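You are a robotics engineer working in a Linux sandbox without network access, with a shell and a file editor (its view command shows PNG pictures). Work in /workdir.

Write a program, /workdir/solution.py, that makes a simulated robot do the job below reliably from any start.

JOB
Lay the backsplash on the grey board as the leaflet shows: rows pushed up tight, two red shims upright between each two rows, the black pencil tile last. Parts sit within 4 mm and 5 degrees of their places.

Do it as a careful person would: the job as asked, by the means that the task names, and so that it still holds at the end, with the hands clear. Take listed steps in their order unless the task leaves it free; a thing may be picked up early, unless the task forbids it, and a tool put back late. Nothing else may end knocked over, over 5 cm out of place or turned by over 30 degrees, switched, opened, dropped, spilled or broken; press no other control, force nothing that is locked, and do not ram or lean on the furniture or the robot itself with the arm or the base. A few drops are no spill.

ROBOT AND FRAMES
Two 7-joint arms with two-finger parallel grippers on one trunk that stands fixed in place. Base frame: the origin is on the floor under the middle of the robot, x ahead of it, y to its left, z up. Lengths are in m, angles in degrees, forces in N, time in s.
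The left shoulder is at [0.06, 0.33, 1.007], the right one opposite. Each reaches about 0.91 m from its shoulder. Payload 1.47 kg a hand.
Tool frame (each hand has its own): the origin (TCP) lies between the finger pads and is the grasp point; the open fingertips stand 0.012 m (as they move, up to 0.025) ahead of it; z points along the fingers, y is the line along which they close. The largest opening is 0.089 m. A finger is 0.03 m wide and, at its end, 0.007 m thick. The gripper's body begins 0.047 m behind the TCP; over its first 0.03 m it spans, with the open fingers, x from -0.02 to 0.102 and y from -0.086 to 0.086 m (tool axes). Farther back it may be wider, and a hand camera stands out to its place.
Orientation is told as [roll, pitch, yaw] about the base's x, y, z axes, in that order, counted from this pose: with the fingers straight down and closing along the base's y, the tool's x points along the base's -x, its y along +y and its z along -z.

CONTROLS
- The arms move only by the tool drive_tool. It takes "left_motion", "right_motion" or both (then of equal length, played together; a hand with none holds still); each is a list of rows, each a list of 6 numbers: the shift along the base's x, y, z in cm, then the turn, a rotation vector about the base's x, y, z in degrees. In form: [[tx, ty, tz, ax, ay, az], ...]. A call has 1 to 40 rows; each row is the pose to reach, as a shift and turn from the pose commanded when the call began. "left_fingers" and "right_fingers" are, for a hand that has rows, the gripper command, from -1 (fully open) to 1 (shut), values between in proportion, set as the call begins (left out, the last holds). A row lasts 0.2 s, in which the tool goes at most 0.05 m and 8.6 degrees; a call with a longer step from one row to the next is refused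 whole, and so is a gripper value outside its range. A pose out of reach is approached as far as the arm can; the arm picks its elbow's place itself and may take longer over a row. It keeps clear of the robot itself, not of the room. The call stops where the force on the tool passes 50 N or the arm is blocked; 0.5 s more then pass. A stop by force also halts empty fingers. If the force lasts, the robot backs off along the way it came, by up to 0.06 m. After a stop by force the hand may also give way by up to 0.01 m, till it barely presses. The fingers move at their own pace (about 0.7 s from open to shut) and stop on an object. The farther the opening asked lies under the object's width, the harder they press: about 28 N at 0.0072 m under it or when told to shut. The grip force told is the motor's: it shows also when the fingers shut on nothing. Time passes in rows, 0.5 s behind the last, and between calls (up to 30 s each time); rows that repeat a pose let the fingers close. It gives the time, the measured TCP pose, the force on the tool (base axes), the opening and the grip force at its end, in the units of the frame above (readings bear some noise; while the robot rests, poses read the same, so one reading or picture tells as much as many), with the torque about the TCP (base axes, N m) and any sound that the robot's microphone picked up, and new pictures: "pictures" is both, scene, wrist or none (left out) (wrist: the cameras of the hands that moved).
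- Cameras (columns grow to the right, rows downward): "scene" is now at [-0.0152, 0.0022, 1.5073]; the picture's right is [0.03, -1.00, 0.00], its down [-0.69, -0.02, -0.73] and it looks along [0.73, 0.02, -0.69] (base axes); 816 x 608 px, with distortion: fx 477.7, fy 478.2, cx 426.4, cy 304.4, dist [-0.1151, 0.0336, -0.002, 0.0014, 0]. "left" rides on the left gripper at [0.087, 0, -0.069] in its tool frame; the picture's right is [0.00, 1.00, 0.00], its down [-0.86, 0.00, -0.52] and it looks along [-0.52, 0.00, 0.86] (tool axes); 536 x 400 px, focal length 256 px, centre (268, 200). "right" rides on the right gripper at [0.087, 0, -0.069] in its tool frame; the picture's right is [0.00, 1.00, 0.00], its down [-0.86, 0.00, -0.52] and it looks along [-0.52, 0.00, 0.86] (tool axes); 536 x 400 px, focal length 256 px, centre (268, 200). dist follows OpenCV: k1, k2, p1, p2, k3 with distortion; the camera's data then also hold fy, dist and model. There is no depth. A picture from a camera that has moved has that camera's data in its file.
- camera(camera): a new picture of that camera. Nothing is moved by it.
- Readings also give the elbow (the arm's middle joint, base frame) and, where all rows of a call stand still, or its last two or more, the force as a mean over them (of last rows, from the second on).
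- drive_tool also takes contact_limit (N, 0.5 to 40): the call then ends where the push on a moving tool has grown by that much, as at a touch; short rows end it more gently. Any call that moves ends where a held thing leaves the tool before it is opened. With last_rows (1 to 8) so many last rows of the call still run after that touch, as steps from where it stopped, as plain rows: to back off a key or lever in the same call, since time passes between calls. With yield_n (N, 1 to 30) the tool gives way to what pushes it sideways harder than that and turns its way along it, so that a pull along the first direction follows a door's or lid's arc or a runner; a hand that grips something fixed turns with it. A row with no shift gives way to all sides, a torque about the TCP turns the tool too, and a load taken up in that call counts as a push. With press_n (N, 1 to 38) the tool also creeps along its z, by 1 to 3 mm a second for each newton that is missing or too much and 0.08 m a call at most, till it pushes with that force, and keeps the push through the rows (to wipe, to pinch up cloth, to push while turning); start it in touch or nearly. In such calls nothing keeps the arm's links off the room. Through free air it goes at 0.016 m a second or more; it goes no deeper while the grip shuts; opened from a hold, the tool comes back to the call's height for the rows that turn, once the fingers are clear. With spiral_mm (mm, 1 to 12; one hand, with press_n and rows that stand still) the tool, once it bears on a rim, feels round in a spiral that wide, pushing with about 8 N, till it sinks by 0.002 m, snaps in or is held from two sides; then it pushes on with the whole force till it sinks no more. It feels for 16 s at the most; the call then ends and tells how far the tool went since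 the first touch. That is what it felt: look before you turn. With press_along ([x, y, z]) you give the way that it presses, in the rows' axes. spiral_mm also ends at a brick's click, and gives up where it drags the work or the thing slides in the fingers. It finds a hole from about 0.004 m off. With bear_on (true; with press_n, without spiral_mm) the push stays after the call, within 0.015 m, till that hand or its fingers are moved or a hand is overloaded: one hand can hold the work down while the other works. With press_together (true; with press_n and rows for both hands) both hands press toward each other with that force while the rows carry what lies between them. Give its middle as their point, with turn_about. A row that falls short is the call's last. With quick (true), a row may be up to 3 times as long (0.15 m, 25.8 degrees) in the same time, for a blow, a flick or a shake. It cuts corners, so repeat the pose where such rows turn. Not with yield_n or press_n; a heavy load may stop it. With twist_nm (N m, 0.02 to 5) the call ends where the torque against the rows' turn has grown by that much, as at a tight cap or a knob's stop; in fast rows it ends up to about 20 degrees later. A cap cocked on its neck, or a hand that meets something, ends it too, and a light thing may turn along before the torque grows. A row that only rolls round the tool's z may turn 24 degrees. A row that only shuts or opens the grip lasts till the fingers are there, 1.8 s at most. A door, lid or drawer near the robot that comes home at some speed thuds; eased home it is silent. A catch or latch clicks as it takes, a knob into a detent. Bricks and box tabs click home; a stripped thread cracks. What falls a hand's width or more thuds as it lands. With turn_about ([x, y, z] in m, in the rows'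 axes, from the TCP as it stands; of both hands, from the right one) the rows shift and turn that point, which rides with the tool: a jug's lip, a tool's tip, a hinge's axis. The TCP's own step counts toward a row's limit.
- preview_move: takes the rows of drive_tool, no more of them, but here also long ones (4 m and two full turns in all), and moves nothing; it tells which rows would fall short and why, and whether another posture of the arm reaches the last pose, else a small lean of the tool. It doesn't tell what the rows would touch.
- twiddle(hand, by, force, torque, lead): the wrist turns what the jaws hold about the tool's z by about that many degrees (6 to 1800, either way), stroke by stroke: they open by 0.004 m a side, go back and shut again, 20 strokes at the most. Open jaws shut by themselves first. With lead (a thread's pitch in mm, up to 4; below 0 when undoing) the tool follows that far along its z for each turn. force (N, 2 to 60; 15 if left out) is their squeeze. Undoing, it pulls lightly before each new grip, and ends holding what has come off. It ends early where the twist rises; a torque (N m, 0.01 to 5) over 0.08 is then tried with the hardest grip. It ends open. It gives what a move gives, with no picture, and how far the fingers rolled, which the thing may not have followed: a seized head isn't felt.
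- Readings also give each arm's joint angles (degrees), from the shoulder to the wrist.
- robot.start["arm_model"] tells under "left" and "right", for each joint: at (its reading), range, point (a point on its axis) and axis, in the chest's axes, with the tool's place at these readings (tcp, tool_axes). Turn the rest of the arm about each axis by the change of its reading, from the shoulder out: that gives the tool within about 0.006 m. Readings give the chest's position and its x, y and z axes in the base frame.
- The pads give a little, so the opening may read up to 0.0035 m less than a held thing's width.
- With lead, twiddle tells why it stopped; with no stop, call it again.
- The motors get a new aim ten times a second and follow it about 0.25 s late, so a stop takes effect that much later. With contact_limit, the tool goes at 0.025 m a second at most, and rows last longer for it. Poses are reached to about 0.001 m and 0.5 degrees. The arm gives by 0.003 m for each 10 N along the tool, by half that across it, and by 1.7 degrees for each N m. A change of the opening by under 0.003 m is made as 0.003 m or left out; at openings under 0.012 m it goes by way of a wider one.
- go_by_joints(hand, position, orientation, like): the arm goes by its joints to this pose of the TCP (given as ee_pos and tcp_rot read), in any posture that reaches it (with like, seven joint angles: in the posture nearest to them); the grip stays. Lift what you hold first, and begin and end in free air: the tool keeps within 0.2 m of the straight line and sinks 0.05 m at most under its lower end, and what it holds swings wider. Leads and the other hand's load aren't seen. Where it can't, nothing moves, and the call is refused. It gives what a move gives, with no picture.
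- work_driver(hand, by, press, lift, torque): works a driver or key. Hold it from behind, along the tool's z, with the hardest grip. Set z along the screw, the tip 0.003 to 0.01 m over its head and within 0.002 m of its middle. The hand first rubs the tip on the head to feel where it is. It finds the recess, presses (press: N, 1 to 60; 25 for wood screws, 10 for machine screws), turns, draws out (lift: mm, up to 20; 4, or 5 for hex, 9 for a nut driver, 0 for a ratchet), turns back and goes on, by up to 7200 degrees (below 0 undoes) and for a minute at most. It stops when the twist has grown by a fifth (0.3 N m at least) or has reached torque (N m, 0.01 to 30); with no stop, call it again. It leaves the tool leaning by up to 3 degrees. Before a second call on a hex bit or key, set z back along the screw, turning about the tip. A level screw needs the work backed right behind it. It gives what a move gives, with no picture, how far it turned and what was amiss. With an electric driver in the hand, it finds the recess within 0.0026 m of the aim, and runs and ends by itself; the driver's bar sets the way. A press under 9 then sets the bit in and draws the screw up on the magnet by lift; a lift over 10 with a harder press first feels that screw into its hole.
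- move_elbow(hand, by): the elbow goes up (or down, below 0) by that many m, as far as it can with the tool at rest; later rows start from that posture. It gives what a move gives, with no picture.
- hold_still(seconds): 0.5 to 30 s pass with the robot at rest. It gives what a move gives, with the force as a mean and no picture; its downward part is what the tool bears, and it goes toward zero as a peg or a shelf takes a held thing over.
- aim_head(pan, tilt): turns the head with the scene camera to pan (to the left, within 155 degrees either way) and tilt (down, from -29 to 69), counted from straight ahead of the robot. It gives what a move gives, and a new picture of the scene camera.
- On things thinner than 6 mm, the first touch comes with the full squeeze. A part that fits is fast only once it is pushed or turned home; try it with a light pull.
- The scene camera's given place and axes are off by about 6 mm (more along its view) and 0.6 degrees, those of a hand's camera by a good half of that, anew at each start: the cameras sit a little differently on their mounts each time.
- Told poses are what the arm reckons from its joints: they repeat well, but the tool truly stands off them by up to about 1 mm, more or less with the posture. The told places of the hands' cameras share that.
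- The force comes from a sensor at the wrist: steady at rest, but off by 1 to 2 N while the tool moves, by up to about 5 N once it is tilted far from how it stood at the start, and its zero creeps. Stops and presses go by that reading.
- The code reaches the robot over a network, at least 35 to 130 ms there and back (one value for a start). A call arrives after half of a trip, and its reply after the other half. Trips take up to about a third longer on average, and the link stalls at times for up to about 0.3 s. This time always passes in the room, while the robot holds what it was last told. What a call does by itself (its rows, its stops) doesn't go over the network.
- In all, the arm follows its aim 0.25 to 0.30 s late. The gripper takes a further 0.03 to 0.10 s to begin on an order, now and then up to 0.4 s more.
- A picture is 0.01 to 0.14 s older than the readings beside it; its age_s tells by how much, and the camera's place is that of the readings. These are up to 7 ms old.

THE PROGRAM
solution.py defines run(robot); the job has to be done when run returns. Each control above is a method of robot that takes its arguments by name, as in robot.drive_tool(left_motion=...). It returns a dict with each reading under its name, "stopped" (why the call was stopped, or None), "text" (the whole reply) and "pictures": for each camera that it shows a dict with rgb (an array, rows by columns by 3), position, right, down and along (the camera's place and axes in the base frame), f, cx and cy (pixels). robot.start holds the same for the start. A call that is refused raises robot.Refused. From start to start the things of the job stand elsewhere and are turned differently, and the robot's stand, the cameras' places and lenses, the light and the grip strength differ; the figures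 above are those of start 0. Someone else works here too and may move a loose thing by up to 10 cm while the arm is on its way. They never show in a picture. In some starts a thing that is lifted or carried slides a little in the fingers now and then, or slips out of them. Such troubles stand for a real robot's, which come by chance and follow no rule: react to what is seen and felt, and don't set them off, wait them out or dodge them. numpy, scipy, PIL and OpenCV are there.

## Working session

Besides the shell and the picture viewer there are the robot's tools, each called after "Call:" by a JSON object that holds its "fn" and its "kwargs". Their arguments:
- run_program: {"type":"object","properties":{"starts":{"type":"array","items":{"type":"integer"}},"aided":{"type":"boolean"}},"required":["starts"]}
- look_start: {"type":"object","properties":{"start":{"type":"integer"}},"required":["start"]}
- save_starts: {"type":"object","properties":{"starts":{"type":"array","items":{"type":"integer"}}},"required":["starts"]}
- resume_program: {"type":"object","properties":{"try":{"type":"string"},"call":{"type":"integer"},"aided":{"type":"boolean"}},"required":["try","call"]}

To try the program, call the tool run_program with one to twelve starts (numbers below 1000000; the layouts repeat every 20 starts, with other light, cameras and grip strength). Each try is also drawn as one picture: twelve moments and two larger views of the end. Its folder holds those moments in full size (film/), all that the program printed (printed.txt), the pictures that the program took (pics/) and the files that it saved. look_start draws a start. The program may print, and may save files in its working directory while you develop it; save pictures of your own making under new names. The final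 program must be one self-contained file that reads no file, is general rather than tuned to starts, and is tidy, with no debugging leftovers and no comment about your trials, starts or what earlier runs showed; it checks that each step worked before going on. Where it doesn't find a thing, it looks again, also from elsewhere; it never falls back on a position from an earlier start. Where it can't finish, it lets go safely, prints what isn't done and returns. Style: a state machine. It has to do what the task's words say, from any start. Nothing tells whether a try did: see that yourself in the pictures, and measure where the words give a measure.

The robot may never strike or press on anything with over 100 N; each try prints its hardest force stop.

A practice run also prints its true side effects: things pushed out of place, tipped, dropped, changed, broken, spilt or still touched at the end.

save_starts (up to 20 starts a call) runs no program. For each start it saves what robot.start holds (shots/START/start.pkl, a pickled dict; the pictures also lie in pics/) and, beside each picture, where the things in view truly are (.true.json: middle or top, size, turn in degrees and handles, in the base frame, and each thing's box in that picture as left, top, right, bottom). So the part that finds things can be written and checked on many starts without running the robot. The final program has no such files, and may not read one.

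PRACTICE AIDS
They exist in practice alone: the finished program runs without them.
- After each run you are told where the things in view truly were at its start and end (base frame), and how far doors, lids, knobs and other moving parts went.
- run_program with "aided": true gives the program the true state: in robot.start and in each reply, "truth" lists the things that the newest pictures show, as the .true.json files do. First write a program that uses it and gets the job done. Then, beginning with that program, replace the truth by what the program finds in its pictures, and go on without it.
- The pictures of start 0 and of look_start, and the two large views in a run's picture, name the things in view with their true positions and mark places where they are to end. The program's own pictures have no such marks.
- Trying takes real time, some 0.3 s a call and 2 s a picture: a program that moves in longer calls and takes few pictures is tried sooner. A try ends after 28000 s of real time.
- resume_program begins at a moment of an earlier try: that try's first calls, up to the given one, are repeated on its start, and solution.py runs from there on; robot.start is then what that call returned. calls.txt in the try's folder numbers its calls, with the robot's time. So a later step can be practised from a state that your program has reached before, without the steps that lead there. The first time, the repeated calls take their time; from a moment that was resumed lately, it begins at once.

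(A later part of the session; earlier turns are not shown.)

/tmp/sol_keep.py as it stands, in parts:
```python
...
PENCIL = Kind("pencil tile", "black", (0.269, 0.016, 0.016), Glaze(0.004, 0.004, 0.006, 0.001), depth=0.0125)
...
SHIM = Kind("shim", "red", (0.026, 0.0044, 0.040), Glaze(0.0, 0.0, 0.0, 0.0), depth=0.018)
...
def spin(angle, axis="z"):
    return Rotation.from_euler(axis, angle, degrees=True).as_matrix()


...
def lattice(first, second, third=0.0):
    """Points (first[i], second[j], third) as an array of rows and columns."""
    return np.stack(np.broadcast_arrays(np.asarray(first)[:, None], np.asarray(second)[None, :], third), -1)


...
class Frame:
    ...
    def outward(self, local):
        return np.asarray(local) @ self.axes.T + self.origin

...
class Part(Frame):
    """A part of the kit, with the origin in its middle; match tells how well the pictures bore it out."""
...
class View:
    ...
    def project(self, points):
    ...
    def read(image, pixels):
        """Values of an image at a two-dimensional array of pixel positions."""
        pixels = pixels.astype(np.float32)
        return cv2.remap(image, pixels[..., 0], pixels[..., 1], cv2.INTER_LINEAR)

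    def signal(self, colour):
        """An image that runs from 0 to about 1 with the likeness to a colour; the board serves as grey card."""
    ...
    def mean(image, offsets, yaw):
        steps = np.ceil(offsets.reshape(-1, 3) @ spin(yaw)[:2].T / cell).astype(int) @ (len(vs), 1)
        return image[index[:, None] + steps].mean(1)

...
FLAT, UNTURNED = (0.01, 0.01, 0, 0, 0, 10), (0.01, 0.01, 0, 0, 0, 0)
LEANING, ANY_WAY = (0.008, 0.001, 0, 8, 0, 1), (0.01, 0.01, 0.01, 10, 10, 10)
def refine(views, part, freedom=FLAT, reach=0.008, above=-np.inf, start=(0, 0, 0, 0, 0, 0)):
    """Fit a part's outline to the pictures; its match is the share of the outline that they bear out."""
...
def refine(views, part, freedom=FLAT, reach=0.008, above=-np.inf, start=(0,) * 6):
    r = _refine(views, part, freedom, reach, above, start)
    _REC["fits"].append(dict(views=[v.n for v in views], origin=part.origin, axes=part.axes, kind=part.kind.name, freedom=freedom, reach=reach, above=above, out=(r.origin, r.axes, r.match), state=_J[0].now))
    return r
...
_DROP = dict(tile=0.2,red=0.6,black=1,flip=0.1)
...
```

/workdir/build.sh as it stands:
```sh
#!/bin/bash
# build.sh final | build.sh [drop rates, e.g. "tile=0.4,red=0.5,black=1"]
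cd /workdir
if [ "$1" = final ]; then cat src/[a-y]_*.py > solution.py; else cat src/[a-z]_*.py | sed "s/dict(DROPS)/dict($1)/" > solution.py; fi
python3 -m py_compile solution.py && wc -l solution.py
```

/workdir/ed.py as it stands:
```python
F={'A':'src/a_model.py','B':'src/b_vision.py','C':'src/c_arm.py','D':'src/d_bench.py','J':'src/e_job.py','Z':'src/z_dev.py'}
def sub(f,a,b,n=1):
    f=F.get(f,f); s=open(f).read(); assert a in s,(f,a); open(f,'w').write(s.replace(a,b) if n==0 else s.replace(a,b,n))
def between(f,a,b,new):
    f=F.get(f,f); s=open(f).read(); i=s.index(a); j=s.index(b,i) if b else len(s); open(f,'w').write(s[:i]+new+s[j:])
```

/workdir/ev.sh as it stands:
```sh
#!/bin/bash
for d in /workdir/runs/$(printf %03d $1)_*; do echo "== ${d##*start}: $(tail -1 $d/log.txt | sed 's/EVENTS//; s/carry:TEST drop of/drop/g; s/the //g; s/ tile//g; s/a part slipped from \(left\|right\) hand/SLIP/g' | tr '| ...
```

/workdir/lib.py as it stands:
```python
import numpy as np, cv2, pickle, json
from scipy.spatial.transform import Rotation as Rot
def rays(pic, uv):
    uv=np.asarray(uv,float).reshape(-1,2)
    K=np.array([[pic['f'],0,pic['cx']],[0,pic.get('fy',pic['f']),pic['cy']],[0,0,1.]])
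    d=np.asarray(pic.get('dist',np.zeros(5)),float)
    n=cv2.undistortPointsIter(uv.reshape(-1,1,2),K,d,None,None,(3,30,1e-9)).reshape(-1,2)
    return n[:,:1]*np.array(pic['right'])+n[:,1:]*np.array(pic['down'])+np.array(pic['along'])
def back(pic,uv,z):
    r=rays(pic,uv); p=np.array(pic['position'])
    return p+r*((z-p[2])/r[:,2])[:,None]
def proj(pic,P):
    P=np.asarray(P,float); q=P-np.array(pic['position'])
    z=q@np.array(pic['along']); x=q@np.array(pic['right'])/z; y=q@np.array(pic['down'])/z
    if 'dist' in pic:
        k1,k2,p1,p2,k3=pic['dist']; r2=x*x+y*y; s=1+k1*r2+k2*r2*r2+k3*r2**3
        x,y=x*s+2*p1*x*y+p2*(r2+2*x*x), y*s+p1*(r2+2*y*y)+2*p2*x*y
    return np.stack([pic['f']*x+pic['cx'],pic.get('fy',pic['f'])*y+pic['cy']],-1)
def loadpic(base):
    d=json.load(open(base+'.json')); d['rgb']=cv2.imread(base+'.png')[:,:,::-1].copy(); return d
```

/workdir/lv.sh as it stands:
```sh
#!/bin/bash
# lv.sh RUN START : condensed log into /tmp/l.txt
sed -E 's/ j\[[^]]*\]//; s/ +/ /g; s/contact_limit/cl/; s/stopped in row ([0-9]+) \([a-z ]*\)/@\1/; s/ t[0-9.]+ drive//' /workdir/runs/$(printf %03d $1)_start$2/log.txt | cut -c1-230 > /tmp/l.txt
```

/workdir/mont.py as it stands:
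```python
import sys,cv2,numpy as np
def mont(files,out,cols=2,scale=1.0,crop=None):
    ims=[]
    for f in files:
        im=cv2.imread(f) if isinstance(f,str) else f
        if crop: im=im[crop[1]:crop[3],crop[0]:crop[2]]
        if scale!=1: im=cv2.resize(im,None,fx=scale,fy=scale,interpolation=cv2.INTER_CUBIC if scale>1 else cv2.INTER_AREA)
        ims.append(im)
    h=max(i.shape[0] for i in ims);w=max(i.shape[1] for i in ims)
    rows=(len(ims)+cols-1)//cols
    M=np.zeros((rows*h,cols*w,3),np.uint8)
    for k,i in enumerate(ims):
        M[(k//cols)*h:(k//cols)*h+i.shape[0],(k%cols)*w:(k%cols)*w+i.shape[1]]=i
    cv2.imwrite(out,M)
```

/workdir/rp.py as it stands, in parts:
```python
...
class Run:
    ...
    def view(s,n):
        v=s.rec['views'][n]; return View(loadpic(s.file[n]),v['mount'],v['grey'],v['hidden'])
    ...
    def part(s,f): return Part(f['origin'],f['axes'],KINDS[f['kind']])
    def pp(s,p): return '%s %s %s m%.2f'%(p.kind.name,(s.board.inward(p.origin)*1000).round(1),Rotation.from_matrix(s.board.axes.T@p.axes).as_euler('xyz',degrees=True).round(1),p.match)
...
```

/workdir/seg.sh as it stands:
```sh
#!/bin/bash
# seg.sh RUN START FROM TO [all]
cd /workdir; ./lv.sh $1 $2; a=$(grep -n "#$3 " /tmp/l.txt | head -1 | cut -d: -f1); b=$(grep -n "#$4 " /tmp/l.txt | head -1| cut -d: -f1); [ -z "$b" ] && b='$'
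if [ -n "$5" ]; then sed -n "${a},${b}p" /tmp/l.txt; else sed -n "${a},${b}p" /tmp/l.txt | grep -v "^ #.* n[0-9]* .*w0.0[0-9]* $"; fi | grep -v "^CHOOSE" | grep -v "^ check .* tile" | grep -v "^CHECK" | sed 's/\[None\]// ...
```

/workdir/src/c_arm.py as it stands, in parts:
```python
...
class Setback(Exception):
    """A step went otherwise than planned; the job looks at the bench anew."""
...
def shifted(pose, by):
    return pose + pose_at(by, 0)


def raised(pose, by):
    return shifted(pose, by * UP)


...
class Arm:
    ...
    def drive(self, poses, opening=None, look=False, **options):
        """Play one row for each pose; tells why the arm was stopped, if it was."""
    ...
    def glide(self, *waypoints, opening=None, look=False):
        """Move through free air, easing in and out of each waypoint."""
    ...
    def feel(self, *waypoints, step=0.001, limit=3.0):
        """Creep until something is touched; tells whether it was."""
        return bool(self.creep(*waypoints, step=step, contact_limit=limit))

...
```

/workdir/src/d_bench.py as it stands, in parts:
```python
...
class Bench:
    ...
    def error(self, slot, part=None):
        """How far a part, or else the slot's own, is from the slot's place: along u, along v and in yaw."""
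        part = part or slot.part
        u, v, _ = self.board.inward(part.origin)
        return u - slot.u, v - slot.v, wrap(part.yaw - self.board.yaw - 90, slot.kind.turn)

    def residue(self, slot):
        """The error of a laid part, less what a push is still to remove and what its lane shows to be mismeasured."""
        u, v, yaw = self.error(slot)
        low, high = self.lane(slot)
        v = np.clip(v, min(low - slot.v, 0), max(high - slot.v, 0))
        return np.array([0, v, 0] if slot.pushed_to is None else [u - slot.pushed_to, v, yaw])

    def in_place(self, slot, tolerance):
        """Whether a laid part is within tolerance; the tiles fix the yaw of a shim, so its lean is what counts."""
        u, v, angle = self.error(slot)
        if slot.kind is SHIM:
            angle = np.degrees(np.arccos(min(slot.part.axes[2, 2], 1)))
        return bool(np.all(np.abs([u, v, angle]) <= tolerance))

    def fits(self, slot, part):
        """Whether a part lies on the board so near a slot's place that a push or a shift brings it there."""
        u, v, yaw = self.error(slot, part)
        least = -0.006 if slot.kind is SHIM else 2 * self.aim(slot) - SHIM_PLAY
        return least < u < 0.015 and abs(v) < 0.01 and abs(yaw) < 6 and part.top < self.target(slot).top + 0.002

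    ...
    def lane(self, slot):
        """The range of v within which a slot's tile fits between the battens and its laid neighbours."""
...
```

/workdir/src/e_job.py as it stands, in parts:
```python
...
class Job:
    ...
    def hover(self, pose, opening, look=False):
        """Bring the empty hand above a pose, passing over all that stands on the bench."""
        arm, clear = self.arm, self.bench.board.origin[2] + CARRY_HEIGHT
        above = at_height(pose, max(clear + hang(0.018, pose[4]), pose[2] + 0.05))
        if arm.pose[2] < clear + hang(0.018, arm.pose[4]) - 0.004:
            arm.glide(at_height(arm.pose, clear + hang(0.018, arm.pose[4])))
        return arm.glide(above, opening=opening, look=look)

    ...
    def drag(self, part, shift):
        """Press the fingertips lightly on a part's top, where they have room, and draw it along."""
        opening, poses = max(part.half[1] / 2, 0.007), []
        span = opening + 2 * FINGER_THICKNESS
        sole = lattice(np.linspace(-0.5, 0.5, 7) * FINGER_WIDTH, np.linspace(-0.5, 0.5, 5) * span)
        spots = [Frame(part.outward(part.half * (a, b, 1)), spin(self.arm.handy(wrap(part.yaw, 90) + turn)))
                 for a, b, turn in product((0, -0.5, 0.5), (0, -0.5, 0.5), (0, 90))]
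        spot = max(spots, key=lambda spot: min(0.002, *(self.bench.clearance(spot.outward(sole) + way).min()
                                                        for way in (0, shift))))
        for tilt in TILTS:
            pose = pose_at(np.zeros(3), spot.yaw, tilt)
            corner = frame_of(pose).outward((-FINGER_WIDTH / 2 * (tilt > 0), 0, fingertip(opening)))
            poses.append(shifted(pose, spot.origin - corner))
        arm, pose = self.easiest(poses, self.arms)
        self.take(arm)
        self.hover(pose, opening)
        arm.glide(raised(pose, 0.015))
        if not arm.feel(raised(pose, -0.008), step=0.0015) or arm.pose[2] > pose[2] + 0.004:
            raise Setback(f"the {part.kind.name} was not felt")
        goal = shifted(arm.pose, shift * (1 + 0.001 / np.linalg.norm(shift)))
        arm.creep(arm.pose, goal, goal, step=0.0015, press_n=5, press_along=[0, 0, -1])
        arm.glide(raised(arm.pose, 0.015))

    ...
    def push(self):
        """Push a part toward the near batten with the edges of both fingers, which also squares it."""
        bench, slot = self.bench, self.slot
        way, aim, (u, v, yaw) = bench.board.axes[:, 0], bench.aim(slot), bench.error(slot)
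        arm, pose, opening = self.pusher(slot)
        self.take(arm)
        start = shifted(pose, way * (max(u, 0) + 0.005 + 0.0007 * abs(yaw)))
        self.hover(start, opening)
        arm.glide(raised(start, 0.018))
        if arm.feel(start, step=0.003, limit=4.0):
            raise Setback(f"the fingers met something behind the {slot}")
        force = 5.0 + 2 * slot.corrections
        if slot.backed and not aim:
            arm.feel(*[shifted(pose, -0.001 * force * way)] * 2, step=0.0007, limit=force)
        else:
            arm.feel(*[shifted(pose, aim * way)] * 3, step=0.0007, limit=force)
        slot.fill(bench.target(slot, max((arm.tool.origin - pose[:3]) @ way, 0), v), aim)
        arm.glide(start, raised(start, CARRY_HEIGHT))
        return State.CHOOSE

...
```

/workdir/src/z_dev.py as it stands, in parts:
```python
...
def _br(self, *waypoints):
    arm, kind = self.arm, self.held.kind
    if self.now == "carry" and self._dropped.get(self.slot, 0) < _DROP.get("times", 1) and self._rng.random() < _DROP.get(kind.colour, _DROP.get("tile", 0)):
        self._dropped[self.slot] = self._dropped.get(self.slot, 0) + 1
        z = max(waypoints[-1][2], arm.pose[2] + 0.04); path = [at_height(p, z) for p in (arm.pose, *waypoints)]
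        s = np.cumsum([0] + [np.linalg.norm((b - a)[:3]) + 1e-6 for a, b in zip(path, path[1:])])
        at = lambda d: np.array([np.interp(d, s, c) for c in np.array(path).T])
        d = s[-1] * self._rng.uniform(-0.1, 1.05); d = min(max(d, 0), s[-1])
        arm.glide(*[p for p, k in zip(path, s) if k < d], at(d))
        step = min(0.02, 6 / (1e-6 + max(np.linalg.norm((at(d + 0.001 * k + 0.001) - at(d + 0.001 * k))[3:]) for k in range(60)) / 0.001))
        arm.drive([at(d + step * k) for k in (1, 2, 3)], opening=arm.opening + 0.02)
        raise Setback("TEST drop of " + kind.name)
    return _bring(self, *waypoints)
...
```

```bash
cd /workdir && ./ev.sh 26; ./lv.sh 26 34; n=$(grep -n "TEST drop" /tmp/l.txt | head -1 | cut -d: -f1); tail -n +$n /tmp/l.txt | grep -v "^ check [a-z ]*\(tile\|shim\) uvh.* \(5\|20\)\. \]\|^CHOOSE\|^CHECK\|^RECOVER" | grep -v "^ #.* n[0-9]* .*w0.0[0-9]* \(PIC \)\?$\|camera\|TRUE" | sed 's/\[None\]//; s/uvh//; s/pencil tile of row 5 at +0 mm/P/' | cut -c1-160 | head -90
```

```text
== 31:  49:SHIFT|97:SHIFT|119:inspect:white of row 2 at -82 mm is not where it was put|134:PARK|154:SHIFT|262:SHIFT|414:FREE|421:drop pencil|438:PARK|446:drop pencil|462:PARK|470:drop pencil|484:drop pencil|501:PARK|(moredrop pencil )| (morePARK )| 548:PARK|
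== 34:  79:SHIFT|85:SHIFT|378:FREE|385:drop pencil|396:push:fingers met something behind pencil of row 5 at|402:push:fingers met something behind pencil of row 5 at|410:SHIFT|416:push:fingers met something behind pencil of row 5 at|422:push:fingers met something behind pencil of row 5 at|(morepush:fingers met something behind pencil of row 5 at )| 582:push:fingers met something behind pencil of row 5 at|
== 45:  352:FREE|359:drop pencil|374:PARK|381:SHIFT|390:drop pencil|405:PARK|413:drop pencil|427:drop pencil|442:PARK|(moredrop pencil )| 475:push:fingers met something behind pencil of row 5 at|481:push:fingers met something behind pencil of row 5 at|487:push:fingers met something behind pencil of row 5 at|493:push:fingers met something behind pencil of row 5 at|(morepush:fingers met something behind pencil of row 5 at )| 619:push:fingers met something behind pencil of row 5 at|
 SETBACK TEST drop of pencil tile
SEEK [P]
 check shim  [161. 110. 20.] rpy [ 1.1 -0. 91.6] m0.93 err [-0. 0. 1.6]
 check pencil tile  [220. -5.4 8. ] rpy [ 0. 0. -90.1] m0.74 err [-1.2 -5.4 -0.1]
PUSH [P]
 #396 r n7 [249.4 -0.1 39.8] rot[ -0.1 0.2 -179.9] F[-1.5 0.8 0.4] w0.0699 cl=4.0 @3: TOUCH
 SETBACK the fingers met something behind the P
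 check pencil tile  [219.9 -5.7 8. ] rpy [ 0. 0. -90.1] m0.75 err [-1.3 -5.7 -0.1]
PUSH [P]
 #402 r n7 [249.3 0.3 40. ] rot[ -0.3 0.3 -179.9] F[-1.4 0.6 0.4] w0.0699 cl=4.0 @3: TOUCH
 SETBACK the fingers met something behind the P
 check pencil tile  [220. -5.7 8. ] rpy [ 0. 0. -90.2] m0.79 err [-1.2 -5.7 -0.2]
SHIFT [white tile of row 2 at +28 mm]
 #408 r n16 [77.8 26. 35.3] rot[ -0.2 0.2 179.9] F[-0.7 0.6 0.2] w0.0127 cl=3.0 @13: TOUCH
 #409 r n5 [80. 27.5 35.2] rot[ -0.1 0.1 179.9] F[-2. -1.5 4.5] w0.0133 press_n=5 
INSPECT [white tile of row 2 at +28 mm]
 laid white tile  [79.8 27. 5. ] rpy [ 0. 0. 89.9] m1.00 err [ 0.4 -0.5 -0.1]
 check white tile  [187. -83. 5.] rpy [ 0. 0. 90.6] m1.00 err [-1.2 -0.5 0.6]
 check pencil tile  [219.8 -5.9 8. ] rpy [ 0. 0. -90.2] m0.76 err [-1.4 -5.9 -0.2]
PUSH [P]
 #416 r n7 [248.8 0.7 40.3] rot[ -0.3 0.3 -179.9] F[-1.3 1.1 0.3] w0.0699 cl=4.0 @3: TOUCH
 SETBACK the fingers met something behind the P
 check pencil tile  [219.8 -5.8 8. ] rpy [ 0. 0. -90.3] m0.80 err [-1.4 -5.8 -0.3]
PUSH [P]
 #422 r n7 [249.3 0.2 40. ] rot[ -0.2 0.3 -180. ] F[-1.1 0.7 0.1] w0.0699 cl=4.0 @3: TOUCH
 SETBACK the fingers met something behind the P
 check pencil tile  [219.8 -5.7 8. ] rpy [ 0. 0. -90.1] m0.72 err [-1.4 -5.7 -0.1]
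PUSH [P]
 #428 r n7 [248.9 0.4 39.7] rot[ 0. 0.2 180. ] F[-1.1 0.4 0.4] w0.0699 cl=4.0 @3: TOUCH
 SETBACK the fingers met something behind the P
 check blue tile  [187. 28. 5.] rpy [ 0. 0. 89.9] m1.00 err [-1.2 0.5 -0.1]
 check pencil tile  [219.9 -5.7 8. ] rpy [ 0. 0. -90.1] m0.72 err [-1.3 -5.7 -0.1]
PUSH [P]
 #434 r n7 [249.7 0.1 39.6] rot[ -0.1 0.1 180. ] F[-0.6 0.6 0. ] w0.0699 cl=4.0 @3: TOUCH
 SETBACK the fingers met something behind the P
 check pencil tile  [219.9 -5.7 8. ] rpy [ 0. 0. -90.2] m0.79 err [-1.3 -5.7 -0.2]
PUSH [P]
 #440 r n7 [249.4 -0.2 40. ] rot[ -0.3 0.3 -180. ] F[-0.7 0.6 0.5] w0.0699 cl=4.0 @3: TOUCH
 SETBACK the fingers met something behind the P
 check pencil tile  [220.1 -5.5 8. ] rpy [ 0. 0. -90.2] m0.78 err [-1.1 -5.5 -0.2]
PUSH [P]
 #446 r n7 [249.4 0.5 39.9] rot[ 0. 0.3 -179.8] F[-0.9 0.5 0.4] w0.0699 cl=4.0 @3: TOUCH
 SETBACK the fingers met something behind the P
 check pencil tile  [219.9 -5.8 8. ] rpy [ 0. 0. -90.2] m0.80 err [-1.3 -5.8 -0.2]
PUSH [P]
 #452 r n7 [249.2 0.6 39.9] rot[ -0.2 0.2 -180. ] F[-0.6 0.9 -0.1] w0.0699 cl=4.0 @3: TOUCH
 SETBACK the fingers met something behind the P
 check pencil tile  [219.8 -5.8 8. ] rpy [ 0. 0. -90.2] m0.79 err [-1.4 -5.8 -0.2]
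PUSH [P]
 #458 r n7 [249.2 0.5 39.8] rot[ 0. 0.1 -179.8] F[-0.8 1.1 0.8] w0.0699 cl=4.0 @3: TOUCH
 SETBACK the fingers met something behind the P
 check pencil tile  [219.9 -5.9 8. ] rpy [ 0. 0. -90.2] m0.74 err [-1.3 -5.9 -0.2]
PUSH [P]
 #464 r n7 [249.1 0.7 39.7] rot[ -0.2 0.2 179.9] F[-0.7 0.6 0.3] w0.0699 cl=4.0 @3: TOUCH
 SETBACK the fingers met something behind the P
 check pencil tile  [219.7 -5.7 8. ] rpy [ 0. 0. -90.] m0.74 err [-1.5 -5.7 -0. ]
PUSH [P]
 #470 r n7 [249. -0. 40.2] rot[ -0.4 0.2 180. ] F[-0.8 0.7 0.6] w0.0699 cl=4.0 @3: TOUCH
 SETBACK the fingers met something behind the P
 check shim  [161. 110. 20.] rpy [ 1. -0. 91.7] m1.00 err [-0. -0. 1.7]
 check pencil tile  [220.2 -5.5 8. ] rpy [ 0. 0. -90.2] m0.76 err [-1. -5.5 -0.2]
PUSH [P]
 #476 r n7 [249.2 0.5 39.8] rot[ -0.1 0.3 -179.9] F[-0.4 0.8 -0.1] w0.0699 cl=4.0 @2: TOUCH
 SETBACK the fingers met something behind the P
 check pencil tile  [219.6 -5.9 8. ] rpy [ 0. 0. -90.] m0.76 err [-1.6 -5.9 -0. ]
PUSH [P]
 #482 r n7 [249.5 0.5 39.8] rot[ 0.1 0.1 -180. ] F[-0.8 0.4 0.4] w0.0705 cl=4.0 @3: TOUCH
 SETBACK the fingers met something behind the P
 check pencil tile  [220. -5.7 8. ] rpy [ 0. 0. -90.3] m0.79 err [-1.2 -5.7 -0.3]
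PUSH [P]
 #488 r n7 [249.4 0.1 39.7] rot[ 0.1 0.3 -179.9] F[-1.1 0.4 0.4] w0.0705 cl=4.0 @3: TOUCH
 SETBACK the fingers met something behind the P
 check pencil tile  [219.7 -6.1 8. ] rpy [ 0. 0. -90.2] m0.78 err [-1.5 -6.1 -0.2]
PUSH [P]
 #494 r n7 [248.8 0.2 39.9] rot[ -0.2 0. 179.7] F[-1.2 0.4 0.7] w0.0705 cl=4.0 @3: TOUCH
 SETBACK the fingers met something behind the P
 check pencil tile  [219.9 -5.5 8. ] rpy [ 0. 0. -90.2] m0.74 err [-1.3 -5.5 -0.2]
PUSH [P]
 #500 r n7 [249.3 0.2 39.7] rot[ -0.2 0.2 180. ] F[-1. 0.8 0.2] w0.0705 cl=4.0 @3: TOUCH
 SETBACK the fingers met something behind the P
 check pencil tile  [219.8 -5.7 8. ] rpy [ 0. 0. -90.1] m0.75 err [-1.4 -5.7 -0.1]
PUSH [P]
 #506 r n7 [249. -0.4 40. ] rot[ -0.3 0.2 -179.9] F[-1. 0.6 0.6] w0.0705 cl=4.0 @3: TOUCH
 SETBACK the fingers met something behind the P
 check pencil tile  [219.9 -5.6 8. ] rpy [ 0. 0. -90.2] m0.76 err [-1.3 -5.6 -0.2]
PUSH [P]
 #514 r n7 [249.5 0.3 39.8] rot[ 0.2 0.2 179.8] F[-0.8 0.5 0.1] w0.0699 cl=4.0 @3: TOUCH
 SETBACK the fingers met something behind the P
 check pencil tile  [219.8 -5.8 8. ] rpy [ 0. 0. -90.3] m0.78 err [-1.4 -5.8 -0.3]
PUSH [P]
```

```bash
cd /workdir && for s in 31 34 45; do echo == $s; ./lv.sh 26 $s; grep "examined.*pencil" /tmp/l.txt | cut -c1-120; done; ./seg.sh 26 45 460 482 all | cut -c1-150 | grep -v "check shim"; python3 - <<'E'
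import cv2,glob,numpy as np
ims=[]
for s in (34,45):
    fs=sorted(glob.glob(f'runs/026_start{s}/pics/*_right.png')+glob.glob(f'runs/026_start{s}/pics/*_left.png'),key=lambda f:int(f.split('/')[-1].split('_')[0]))
    im=cv2.imread(fs[-2]); ims.append(cv2.resize(im[:200],None,fx=2.4,fy=2.4,interpolation=cv2.INTER_CUBIC))
cv2.imwrite('v_pen.png',np.vstack(ims))
E
```

```text
== 31
 examined [236. -66. 5.] -> ('pencil tile uvh [233.7 -66.7 15.1] rpy [-9.8 2.4 89.1] m0.99', (0.269, 0.016, 0.016)) | TR
 examined [236. -58. 5.] -> ('pencil tile uvh [233.4 -59.9 14.9] rpy [-5.3 2.1 90.2] m0.96', (0.269, 0.016, 0.016)) | TR
 examined [ 242. -342. 5.] -> ('pencil tile uvh [ 248.3 -342.4 -3. ] rpy [ 0. 0. -89.9] m1.00', (0.269, 0.016, 0.016)) |
 examined [236. -66. 5.] -> ('pencil tile uvh [232.7 -65.4 14.6] rpy [-4. 2.5 90. ] m0.96', (0.269, 0.016, 0.016)) | TRU
 examined [ 234. -288. 5.] -> ('pencil tile uvh [ 232.3 -286.9 7.8] rpy [ 1.5 -4. 89.6] m1.00', (0.269, 0.016, 0.016)) |
 examined [238. -62. 5.] -> ('pencil tile uvh [234.1 -60.7 14.8] rpy [-4.9 2.5 90.1] m0.93', (0.269, 0.016, 0.016)) | TR
== 34
 examined [232. 0. 5.] -> ('pencil tile uvh [220.9 -0.8 8. ] rpy [ 0. 0. -90.1] m0.72', (0.269, 0.016, 0.016)) | TRUE bl
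== 45
 examined [ 90. -180. 5.] -> ('pencil tile uvh [ 95.4 -182.8 0.9] rpy [10.5 -1.2 6.1] m0.96', (0.269, 0.016, 0.016)) | T
 examined [ 242. -154. 5.] -> ('pencil tile uvh [ 234. -155.5 17.3] rpy [ 0.2 -7.9 90.4] m0.96', (0.269, 0.016, 0.016)) 
 examined [ 226. -316. 5.] -> ('pencil tile uvh [ 233.1 -322.7 -3. ] rpy [ 0. 0. -89.4] m0.99', (0.269, 0.016, 0.016)) |
 examined [ 242. -124. 5.] -> ('pencil tile uvh [ 234. -120.6 16. ] rpy [ 4.9 -3.4 -89.5] m0.86', (0.269, 0.016, 0.016))
 examined [ 228. -302. 5.] -> ('pencil tile uvh [ 235.8 -306.6 -3. ] rpy [ 0. 0. -88.7] m0.98', (0.269, 0.016, 0.016)) |
 examined [232. 2. 5.] -> ('pencil tile uvh [220.2 -0.2 2.3] rpy [ -3.2 -0.2 -89.9] m0.84', (0.269, 0.016, 0.016)) | TRU
 #460 r n5 [ 234.4 -307.5 36.3] rot[ -0.3 9.8 -88.4] F[-0.4 0.4 -0.7] w0.0272 
 #461 r n8 [ 234.5 -307.5 20.5] rot[ -0.2 9.8 -88.4] F[-0.6 0.1 -0.1] w0.0272 cl=4.0 
 #462 r n4 [ 234.6 -307.5 20.6] rot[ -0.2 9.8 -88.4] F[-0.2 0.4 -0.1] w0.0160 
CARRY [pencil tile of row 5 at +0 mm]
 #463 r n17 [232.4 -0.4 83.3] rot[ -0.4 9.7 -89.6] F[-0.6 0.3 -1.5] w0.0160 
 #464 r n3 [232.4 -0.4 83.4] rot[ -0.4 9.7 -89.6] F[-0.6 0.2 -0.3] w0.0364 
 SETBACK TEST drop of pencil tile
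RECOVER [pencil tile of row 5 at +0 mm]
 #465 r n3 [232.1 -0.1 100.1] rot[ -0.4 9.7 -89.6] F[-0.5 0.1 -0.4] w0.0364 
SEEK [pencil tile of row 5 at +0 mm]
 #466 r n22 [-171.8 -380. 270.5] rot[ -0.4 0. -179.6] F[0. 0.5 0. ] w0.0364 
 #467 camera
 #468 r n21 [217.4 2.8 160.2] rot[ -0.1 27.6 -179.6] F[-0.2 0. 0.2] w0.0888 PIC 
 #469 r n6 [137. 87.1 159.8] rot[ -0.2 27.8 -179.6] F[ 0.1 -0.1 0.2] w0.0888 PIC 
 TRUE blue tile [133.2 81.5 5.9] 90.0 tilt 0
 #470 r n8 [136.4 -83. 159.6] rot[ -0.3 27.8 -179.7] F[-0.4 0.2 0.3] w0.0888 PIC 
 TRUE green half tile [ 132.5 -111.5 5.9] 90.0 tilt 0
 examined [232. 2. 5.] -> ('pencil tile  [220.2 -0.2 2.3] rpy [ -3.2 -0.2 -89.9] m0.84', (0.269, 0.016, 0.016)) | TRUE blue tile [188. 26.3 5.9] y90 t
 #471 r n7 [149.3 0.4 129.9] rot[ -0.6 0. -179.7] F[ 0.2 0.1 -0.3] w0.0000 PIC 
 TRUE white tile [132.8 -28.5 5.9] -91.0 tilt 0
 #472 r n6 [ 9.8 -0.2 129.5] rot[ 0. 14.8 -179.6] F[0. 0.2 0.1] w0.0000 PIC 
 TRUE green tile [ 24.8 -28.1 5.9] -90.0 tilt 0
PUSH [pencil tile of row 5 at +0 mm]
 #473 r n10 [247.2 -0.4 79.7] rot[ -0.2 9.7 -179.5] F[-0.3 0.4 0.1] w0.0699 
 #474 r n3 [247.6 0.1 42.5] rot[ -0.2 9.7 -179.5] F[-0.5 0.1 0.1] w0.0699 
 #475 r n7 [247.6 0.3 41.3] rot[ -0.3 9.7 -179.5] F[0.1 0.2 0.4] w0.0699 cl=4.0 @3: TOUCH
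 SETBACK the fingers met something behind the pencil tile of row 5 at +0 mm
RECOVER [pencil tile of row 5 at +0 mm]
 #476 r n4 [247.1 -0. 99.8] rot[ -0.2 9.7 -179.5] F[-0.2 0.2 0. ] w0.0699 
 #477 r n5 [150. -0.3 130.5] rot[ -0.4 -0.1 -179.6] F[ 0.1 0.8 -0.4] w0.0000 PIC 
 TRUE white tile [132.8 -28.5 5.9] -91.0 tilt 0
 #478 r n6 [ 9.4 -0.2 129.2] rot[ -0.3 14.9 -179.7] F[-0.1 0.3 0.2] w0.0000 PIC 
 TRUE green tile [ 24.8 -28.1 5.9] -90.0 tilt 0
PUSH [pencil tile of row 5 at +0 mm]
 #479 r n10 [247. 0.1 79.2] rot[ -0.3 9.7 -179.6] F[-0.5 0.1 -0.3] w0.0699 
 #480 r n3 [247.8 0.5 42.4] rot[ -0.3 9.7 -179.6] F[-0.3 0.3 -0.1] w0.0699 
 #481 r n7 [248.3 0.1 41.2] rot[ -0.7 9.9 -179.7] F[-0.5 0.2 0.3] w0.0699 cl=4.0 @4: TOUCH
 SETBACK the fingers met something behind the pencil tile of row 5 at +0 mm
RECOVER [pencil tile of row 5 at +0 mm]
 #482 r n4 [247.4 0.1 99.9] rot[ -0.6 9.9 -179.6] F[-0.6 0.3 0. ] w0.0699 
```

View /workdir/v_pen.png

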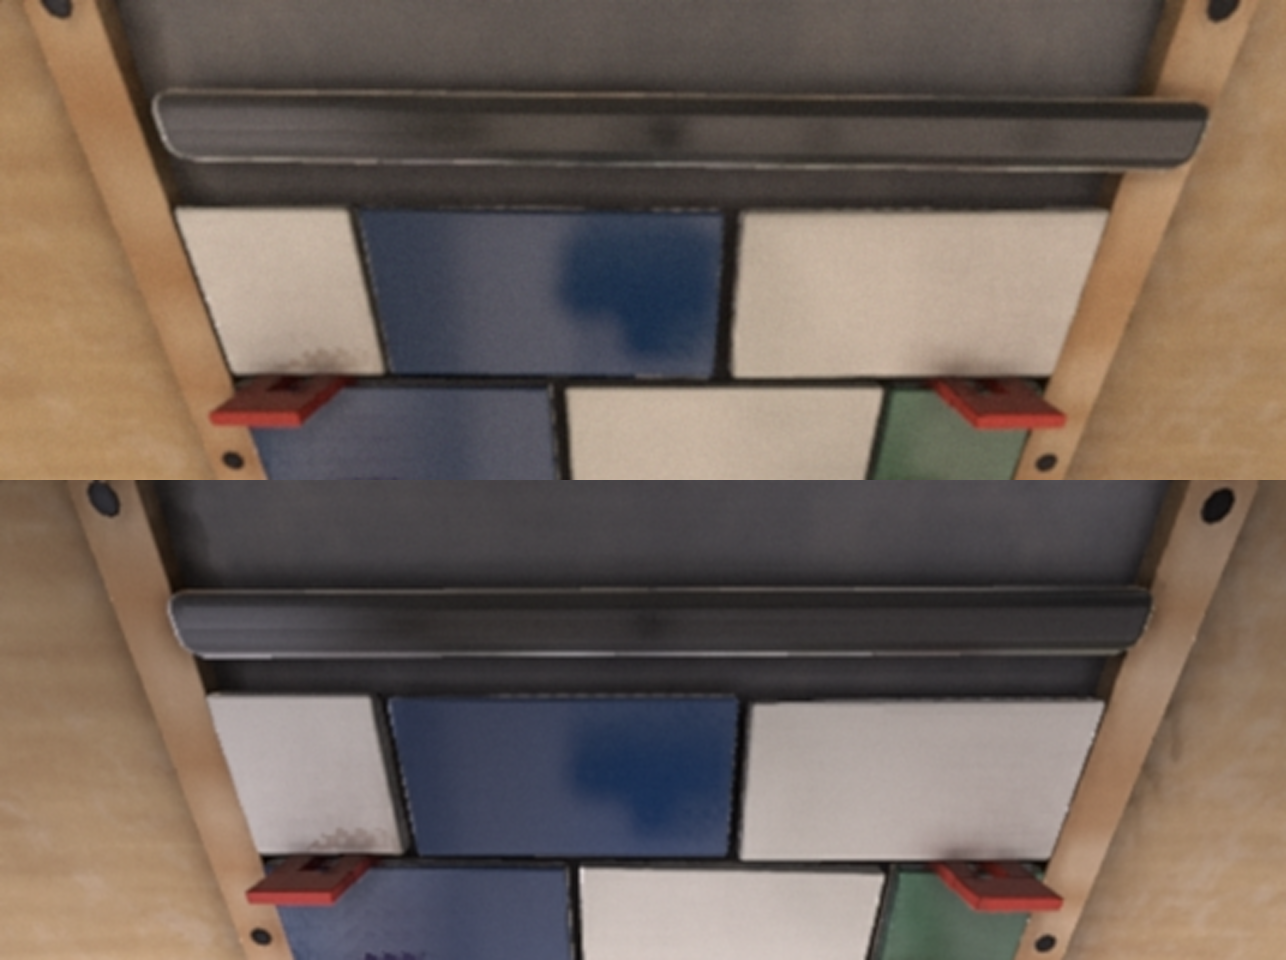

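```bash
cd /workdir && cat rp.py; cat t_ex.py | head -30
```

```text
"""replay helpers: R=Run('runs/008_start2'); R.view(n); R.fits"""
import glob,pickle,json,sys,time
exec(''.join(open(f).read() for f in sorted(glob.glob('/workdir/src/[a-y]_*.py'))))
from lib import loadpic
from mont import mont
np.set_printoptions(precision=4,suppress=True,linewidth=190)
KINDS={k.name:k for k in TILES+(SHIM,)}
class Run:
    def __init__(s,d):
        if not d.startswith('runs'): a,_,b=d.partition('.'); d=glob.glob(f'/workdir/runs/{int(a):03d}_'+('start'+b if b else '*'))[0]
        s.d=d; s.rec=pickle.load(open(d+'/rec.pkl','rb')); s.fits=s.rec['fits']; s.board=Frame(*s.rec['board'])
        files=[f[:-5] for f in sorted(glob.glob(d+'/pics/*.json'),key=lambda f:int(f.split('/')[-1].split('_')[0])) if 'true' not in f and '/000_' not in f]
        pos=[np.array(json.load(open(f+'.json'))['position']) for f in files]; s.file={}; k=0
        for n,v in s.rec['views'].items():
            j=k
            while j<len(files) and np.linalg.norm(pos[j]-v['pos'])>2e-4: j+=1
            if j<len(files): s.file[n]=files[j]; k=j+1
    def view(s,n):
        v=s.rec['views'][n]; return View(loadpic(s.file[n]),v['mount'],v['grey'],v['hidden'])
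    def img(s,n):
        im=cv2.imread(s.file[n]+'.png'); cv2.putText(im,str(n),(5,20),0,0.7,(0,255,255),2); return im
    def part(s,f): return Part(f['origin'],f['axes'],KINDS[f['kind']])
    def pp(s,p): return '%s %s %s m%.2f'%(p.kind.name,(s.board.inward(p.origin)*1000).round(1),Rotation.from_matrix(s.board.axes.T@p.axes).as_euler('xyz',degrees=True).round(1),p.match)
def draw(v,parts,s=2,above=-9,mask=False):
    im=v.picture['rgb'][...,::-1].copy()
    if mask: im[v.clear<1]=im[v.clear<1]//2+np.array([60,0,60],np.uint8)
    im=cv2.resize(im,None,fx=s,fy=s,interpolation=cv2.INTER_CUBIC)
    for p in parts:
        for q in v.project(p.outward(outline(v,p,above)[0])): cv2.circle(im,tuple((q*s+(s-1)/2).round().astype(int).tolist()),1,(0,255,255),-1)
    return im
if __name__=='__main__':
    R=Run(sys.argv[1]); ns=[int(a) for a in sys.argv[2:]]
    mont([R.img(n) for n in ns],'/workdir/v/a.png',min(3,len(ns)))
"""replay shim_in on the recorded examinations"""
from rp import *
from multiprocessing import Pool
def one(d):
    R=Run(d); out=[]
    for e in R.rec.get('examined',[]):
        if 'shim' not in e['kinds'] or len(e['views'])<2 or any(n not in R.file for n in e['views']): continue
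        j=Job.__new__(Job); j.bench=b=Bench(R.board)
        b.loose=[Part(o,a,(KINDS.get(k) or UPTURNED[0])._replace(size=s)) for o,a,k,s in e['known']]
        b.racks={k:Part(o,a,Kind('f',None,RACK,None)) for k,(o,a) in e.get('racks',{}).items()}
        vs=[R.view(n) for n in e['views']]; p=j.shim_in(vs,e['point'])
        T=[t for t in R.rec['views'][e['views'][0]]['truth'] if 'shim' in t['name'] and p and np.linalg.norm(np.array(t['centre'])-p.origin)<0.015]
        out.append('%s #%d %s %s | was %s | %s'%(d[5:],e['views'][0],p and R.pp(p),p and p.kind.size[:2],e['out'] and (e['out'][3][:2],round(float(Part(e['out'][0],e['out'][1],SHIM).yaw))),[((R.board.inward(t['centre'])*1000).round(1).tolist(),t['yaw'],t['tilt']) for t in T]))
    return out
with Pool(4) as p: print('\n'.join(sum(p.map(one,sorted(sum([glob.glob(f'runs/{int(r):03d}_*') for r in sys.argv[1:]],[]))),[])))
```

```bash
cd /workdir && cat > t_pen.py <<'E'
from rp import *
for r in ('26.34','26.45'):
    R=Run(r); e=R.rec['examined'][-1]; vs=[R.view(n) for n in e['views']]
    print(r,[ (R.pp(Part(f['origin'],f['axes'],PENCIL))[12:],R.pp(Part(f['out'][0],f['out'][1],PENCIL,f['out'][2]))[12:]) for f in R.fits if f['views']==e['views'] and f['reach']==0.01])
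    for u in (0.220,0.224,0.228,0.232,0.236):
        g=Part(R.board.outward((u,0,0.008)),spin(R.board.yaw+90),PENCIL)
        print(u,R.pp(refine(vs,refine(vs,g,ANY_WAY,0.01),ANY_WAY,0.004))[12:],'|',R.pp(refine(vs,g,ANY_WAY,0.004))[12:],'|',R.pp(refine(vs,g,FLAT,0.004))[12:])
    for v in vs:
        pts=R.board.outward(lattice(np.arange(0.206,0.256,0.002),np.linspace(-0.1,0.1,21),0.010))
        print((v.read(v.signal('black'),v.project(pts)).mean(1)*99).round().astype(int))
E
python3 t_pen.py
```

```text
26.34 [('[216.   0.  -3.] [  0.   0. -90.] m0.90', '[219.4  -0.1   2.9] [ -4.8  -0.3 -90.1] m0.84'), ('[232.   0.  -3.] [  0.    0.  -83.2] m0.90', '[228.4   1.1   0.9] [  7.3  -1.3 -84.7] m0.42'), ('[218.   0.   8.] [  0.   0. -90.] m0.90', '[219.3  -0.2   3. ] [ -4.8  -0.3 -90.1] m0.82'), ('[234.   0.   8.] [  0.    0.  -82.3] m0.90', '[228.8   1.1   1. ] [  4.5  -1.2 -84.6] m0.43'), ('[220.  12.  19.] [  0.   0. -90.] m0.90', '[219.4  -0.1   3. ] [ -5.1  -0.3 -90.1] m0.82'), ('[236. -10.  19.] [  0.    0.  -82.3] m0.90', '[229.    1.5   4.2] [ -4.5  -2.8 -84.3] m0.43')]
0.22 [219.4  -0.2   3. ] [ 5.   0.3 89.9] m0.84 | [219.4  -0.2   3. ] [ 5.   0.3 89.9] m0.83 | [220.9  -0.7   8. ] [ 0.   0.  89.9] m0.72
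0.224 [219.4  -0.2   3. ] [ 5.   0.3 89.9] m0.84 | [220.9   0.5   9.2] [ 8.   3.6 89.6] m0.79 | [220.9  -0.7   8. ] [ 0.   0.  89.9] m0.73
0.228 [219.4  -0.1   2.2] [-23.1   0.5  89.8] m0.81 | [233.1   0.1  12.4] [ 0.4  5.1 89.3] m0.67 | [233.8  -1.7   8. ] [ 0.   0.  90.2] m0.56
0.232 [232.8 -14.2  15.7] [ 5.1  0.7 89.7] m0.80 | [232.9  -1.6  14. ] [ 2.9  3.4 89.6] m0.70 | [233.8  -1.8   8. ] [ 0.   0.  90.2] m0.55
0.236 [233.   -0.6  13. ] [ 4.5  4.4 89.5] m0.71 | [235.6  -5.5   2.7] [ 4.9 -5.1 91.4] m0.61 | [233.9  -1.8   8. ] [ 0.   0.  90.2] m0.56
[ 7  6  6  9 83 99 99 99 94 74 86 80 80 81 88 97 95 70 93 98 84 68 56 49 42 36]
[ 8 10  8 24 96 99 99 99 99 92 89 99 77 98 99 99 99 99 88 80 67 56 50 47 42 38]
[ 8  7  8 25 96 98 98 99 99 79 68 85 66 75 77 80 84 83 74 73 61 50 43 39 34 30]
26.45 [('[216.   0.  -3.] [  0.   0. -90.] m0.90', '[220.2  -0.2   2.3] [ -3.1  -0.2 -89.9] m0.84'), ('[232.   0.  -3.] [  0.    0.  -83.2] m0.90', '[229.1  -0.9   3.5] [-14.3   0.1 -83.5] m0.44'), ('[224.   4.   8.] [ 0.   0.  87.2] m0.90', '[220.2  -0.9   4.5] [ 6.2 -1.8 90.4] m0.80'), ('[240.   4.   8.] [  0.    0.  -87.4] m0.90', '[233.8   0.2  13.2] [ -4.5   2.1 -89.4] m0.71'), ('[232.  10.  19.] [  0.    0.  -82.3] m0.90', '[229.1  -1.6   5.5] [-13.    1.6 -83.3] m0.42'), ('[220. -10.  19.] [  0.   0. -90.] m0.90', '[220.2  -0.3   2.3] [ -3.   -0.2 -89.9] m0.84')]
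0.22 [220.2  -0.2   2.3] [ 3.2  0.2 90.1] m0.84 | [220.2  -0.2   2.4] [ 3.   0.2 90.1] m0.84 | [220.7   0.2   8. ] [ 0.   0.  89.9] m0.54
0.224 [220.2  -0.2   2.3] [ 3.2  0.2 90.1] m0.83 | [220.1  -0.2   2. ] [-20.2  -0.   90.1] m0.83 | [220.6   0.5   8. ] [ 0.   0.  89.9] m0.54
0.228 [220.2  -0.2   2.3] [ 3.2  0.2 90.1] m0.84 | [233.7   0.2  13.2] [ 4.8 -2.1 90.6] m0.71 | [233.9   0.5   8. ] [ 0.   0.  90.5] m0.61
0.232 [233.8   0.1  13.2] [ 6.5 -2.1 90.6] m0.70 | [233.8   0.3  13.1] [-7.5 -2.  90.6] m0.71 | [234.    0.5   8. ] [ 0.   0.  90.5] m0.61
0.236 [233.8   0.2  13.2] [ 4.8 -2.1 90.6] m0.71 | [233.8   0.2  13.2] [ 5.  -2.1 90.6] m0.71 | [233.9   0.5   8. ] [ 0.   0.  90.5] m0.60
[ 2  2  3  3 58 99 99 99 97 80 83 93 87 90 93 97 98 76 77 99 98 89 75 64 55 47]
[ 4  4  4  5 68 99 99 99 99 99 75 98 99 98 99 99 99 99 95 97 96 84 72 65 61 57]
[ 6  5  6 16 89 99 99 99 99 99 79 95 91 90 90 92 94 97 89 99 99 92 82 75 70 65]
```

```bash
cd /workdir && python3 - <<'E'
from ed import *
between('J','''        start = shifted(pose, way * (max(u, 0) + 0.005 + 0.0007 * abs(yaw)))''','''        force = 5.0''','''        for margin in (0.005, 0.018, 0.031):
            start = shifted(pose, way * (max(u, 0) + margin + 0.0007 * abs(yaw)))
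            self.hover(start, opening)
            arm.glide(raised(start, slot.kind.size[2] + 0.008))
            if not arm.feel(start, step=0.003, limit=4.0):
                break
        else:
            raise Setback(f"the fingers met something behind the {slot}")
''')
sub('J','arm.pose[2] > pose[2] + 0.004:','arm.pose[2] > pose[2] + 0.006:')
between('D','''    def residue(self, slot):''','''    def fits(self''','''    def residue(self, slot):
        """The error of a laid part, less what a push is still to remove.

        A slight overlap with a neighbour is an error of measurement; with a larger one the part rests on it.
        """
        u, v, yaw = self.error(slot)
        low, high = self.lane(slot)
        within = np.clip(v, min(low - slot.v, 0), max(high - slot.v, 0))
        v = within if abs(v - within) < 0.002 else v
        return np.array([0, v, 0] if slot.pushed_to is None else [u - slot.pushed_to, v, yaw])

    def in_place(self, slot, tolerance):
        """Whether a part is pushed up and within tolerance; the tiles fix the yaw of a shim, so its lean counts."""
        u, v, angle = self.error(slot)
        if slot.kind is SHIM:
            angle = np.degrees(np.arccos(min(slot.part.axes[2, 2], 1)))
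        return (slot.kind is SHIM or slot.pushed_to == 0) and all(np.abs([u, v, angle]) <= tolerance)

''')
sub('Z','d = s[-1] * self._rng.uniform(-0.1, 1.05);','d = s[-1] * self._rng.uniform(-0.1, 1.05) if "late" not in _DROP else s[-1] - self._rng.uniform(0, _DROP["late"]);')
sub('Z','arm.drive([at(d + step * k) for k in (1, 2, 3)],','arm.drive([at(d + step * k * ("late" not in _DROP)) for k in (1, 2, 3)],')
E
python3 - <<'E'
# how often would the changed lane rule alter decisions in the earlier runs?
import re,glob
for f in sorted(glob.glob('/workdir/runs/025_*/log.txt')):
    vs=[(abs(float(m.group(3))),m.group(1)) for m in re.finditer(r'check ([a-z ]*tile) uvh.* err \[ *(\S+) +(\S+) ',open(f).read())]
    print(f[-15:-8],sorted(vs)[-2:])
E
./build.sh "black=1,times=3,tile=0.12,late=0.009"
```

```text
start30 [(2.1, 'green tile'), (2.5, 'green tile')]
start31 [(2.2, 'green tile'), (2.9, 'white tile')]
start32 [(2.1, 'white tile'), (2.3, 'white tile')]
start33 [(1.6, 'blue half tile'), (2.4, 'blue tile')]
start34 [(2.0, 'white tile'), (2.1, 'white tile')]
start35 [(2.5, 'green tile'), (2.5, 'green tile')]
start36 [(1.2, 'white tile'), (1.3, 'white tile')]
start37 [(2.4, 'white tile'), (2.4, 'white tile')]
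start38 [(1.8, 'green tile'), (1.9, 'green tile')]
start39 [(1.4, 'white half tile'), (1.6, 'blue half tile')]
1839 solution.py
```

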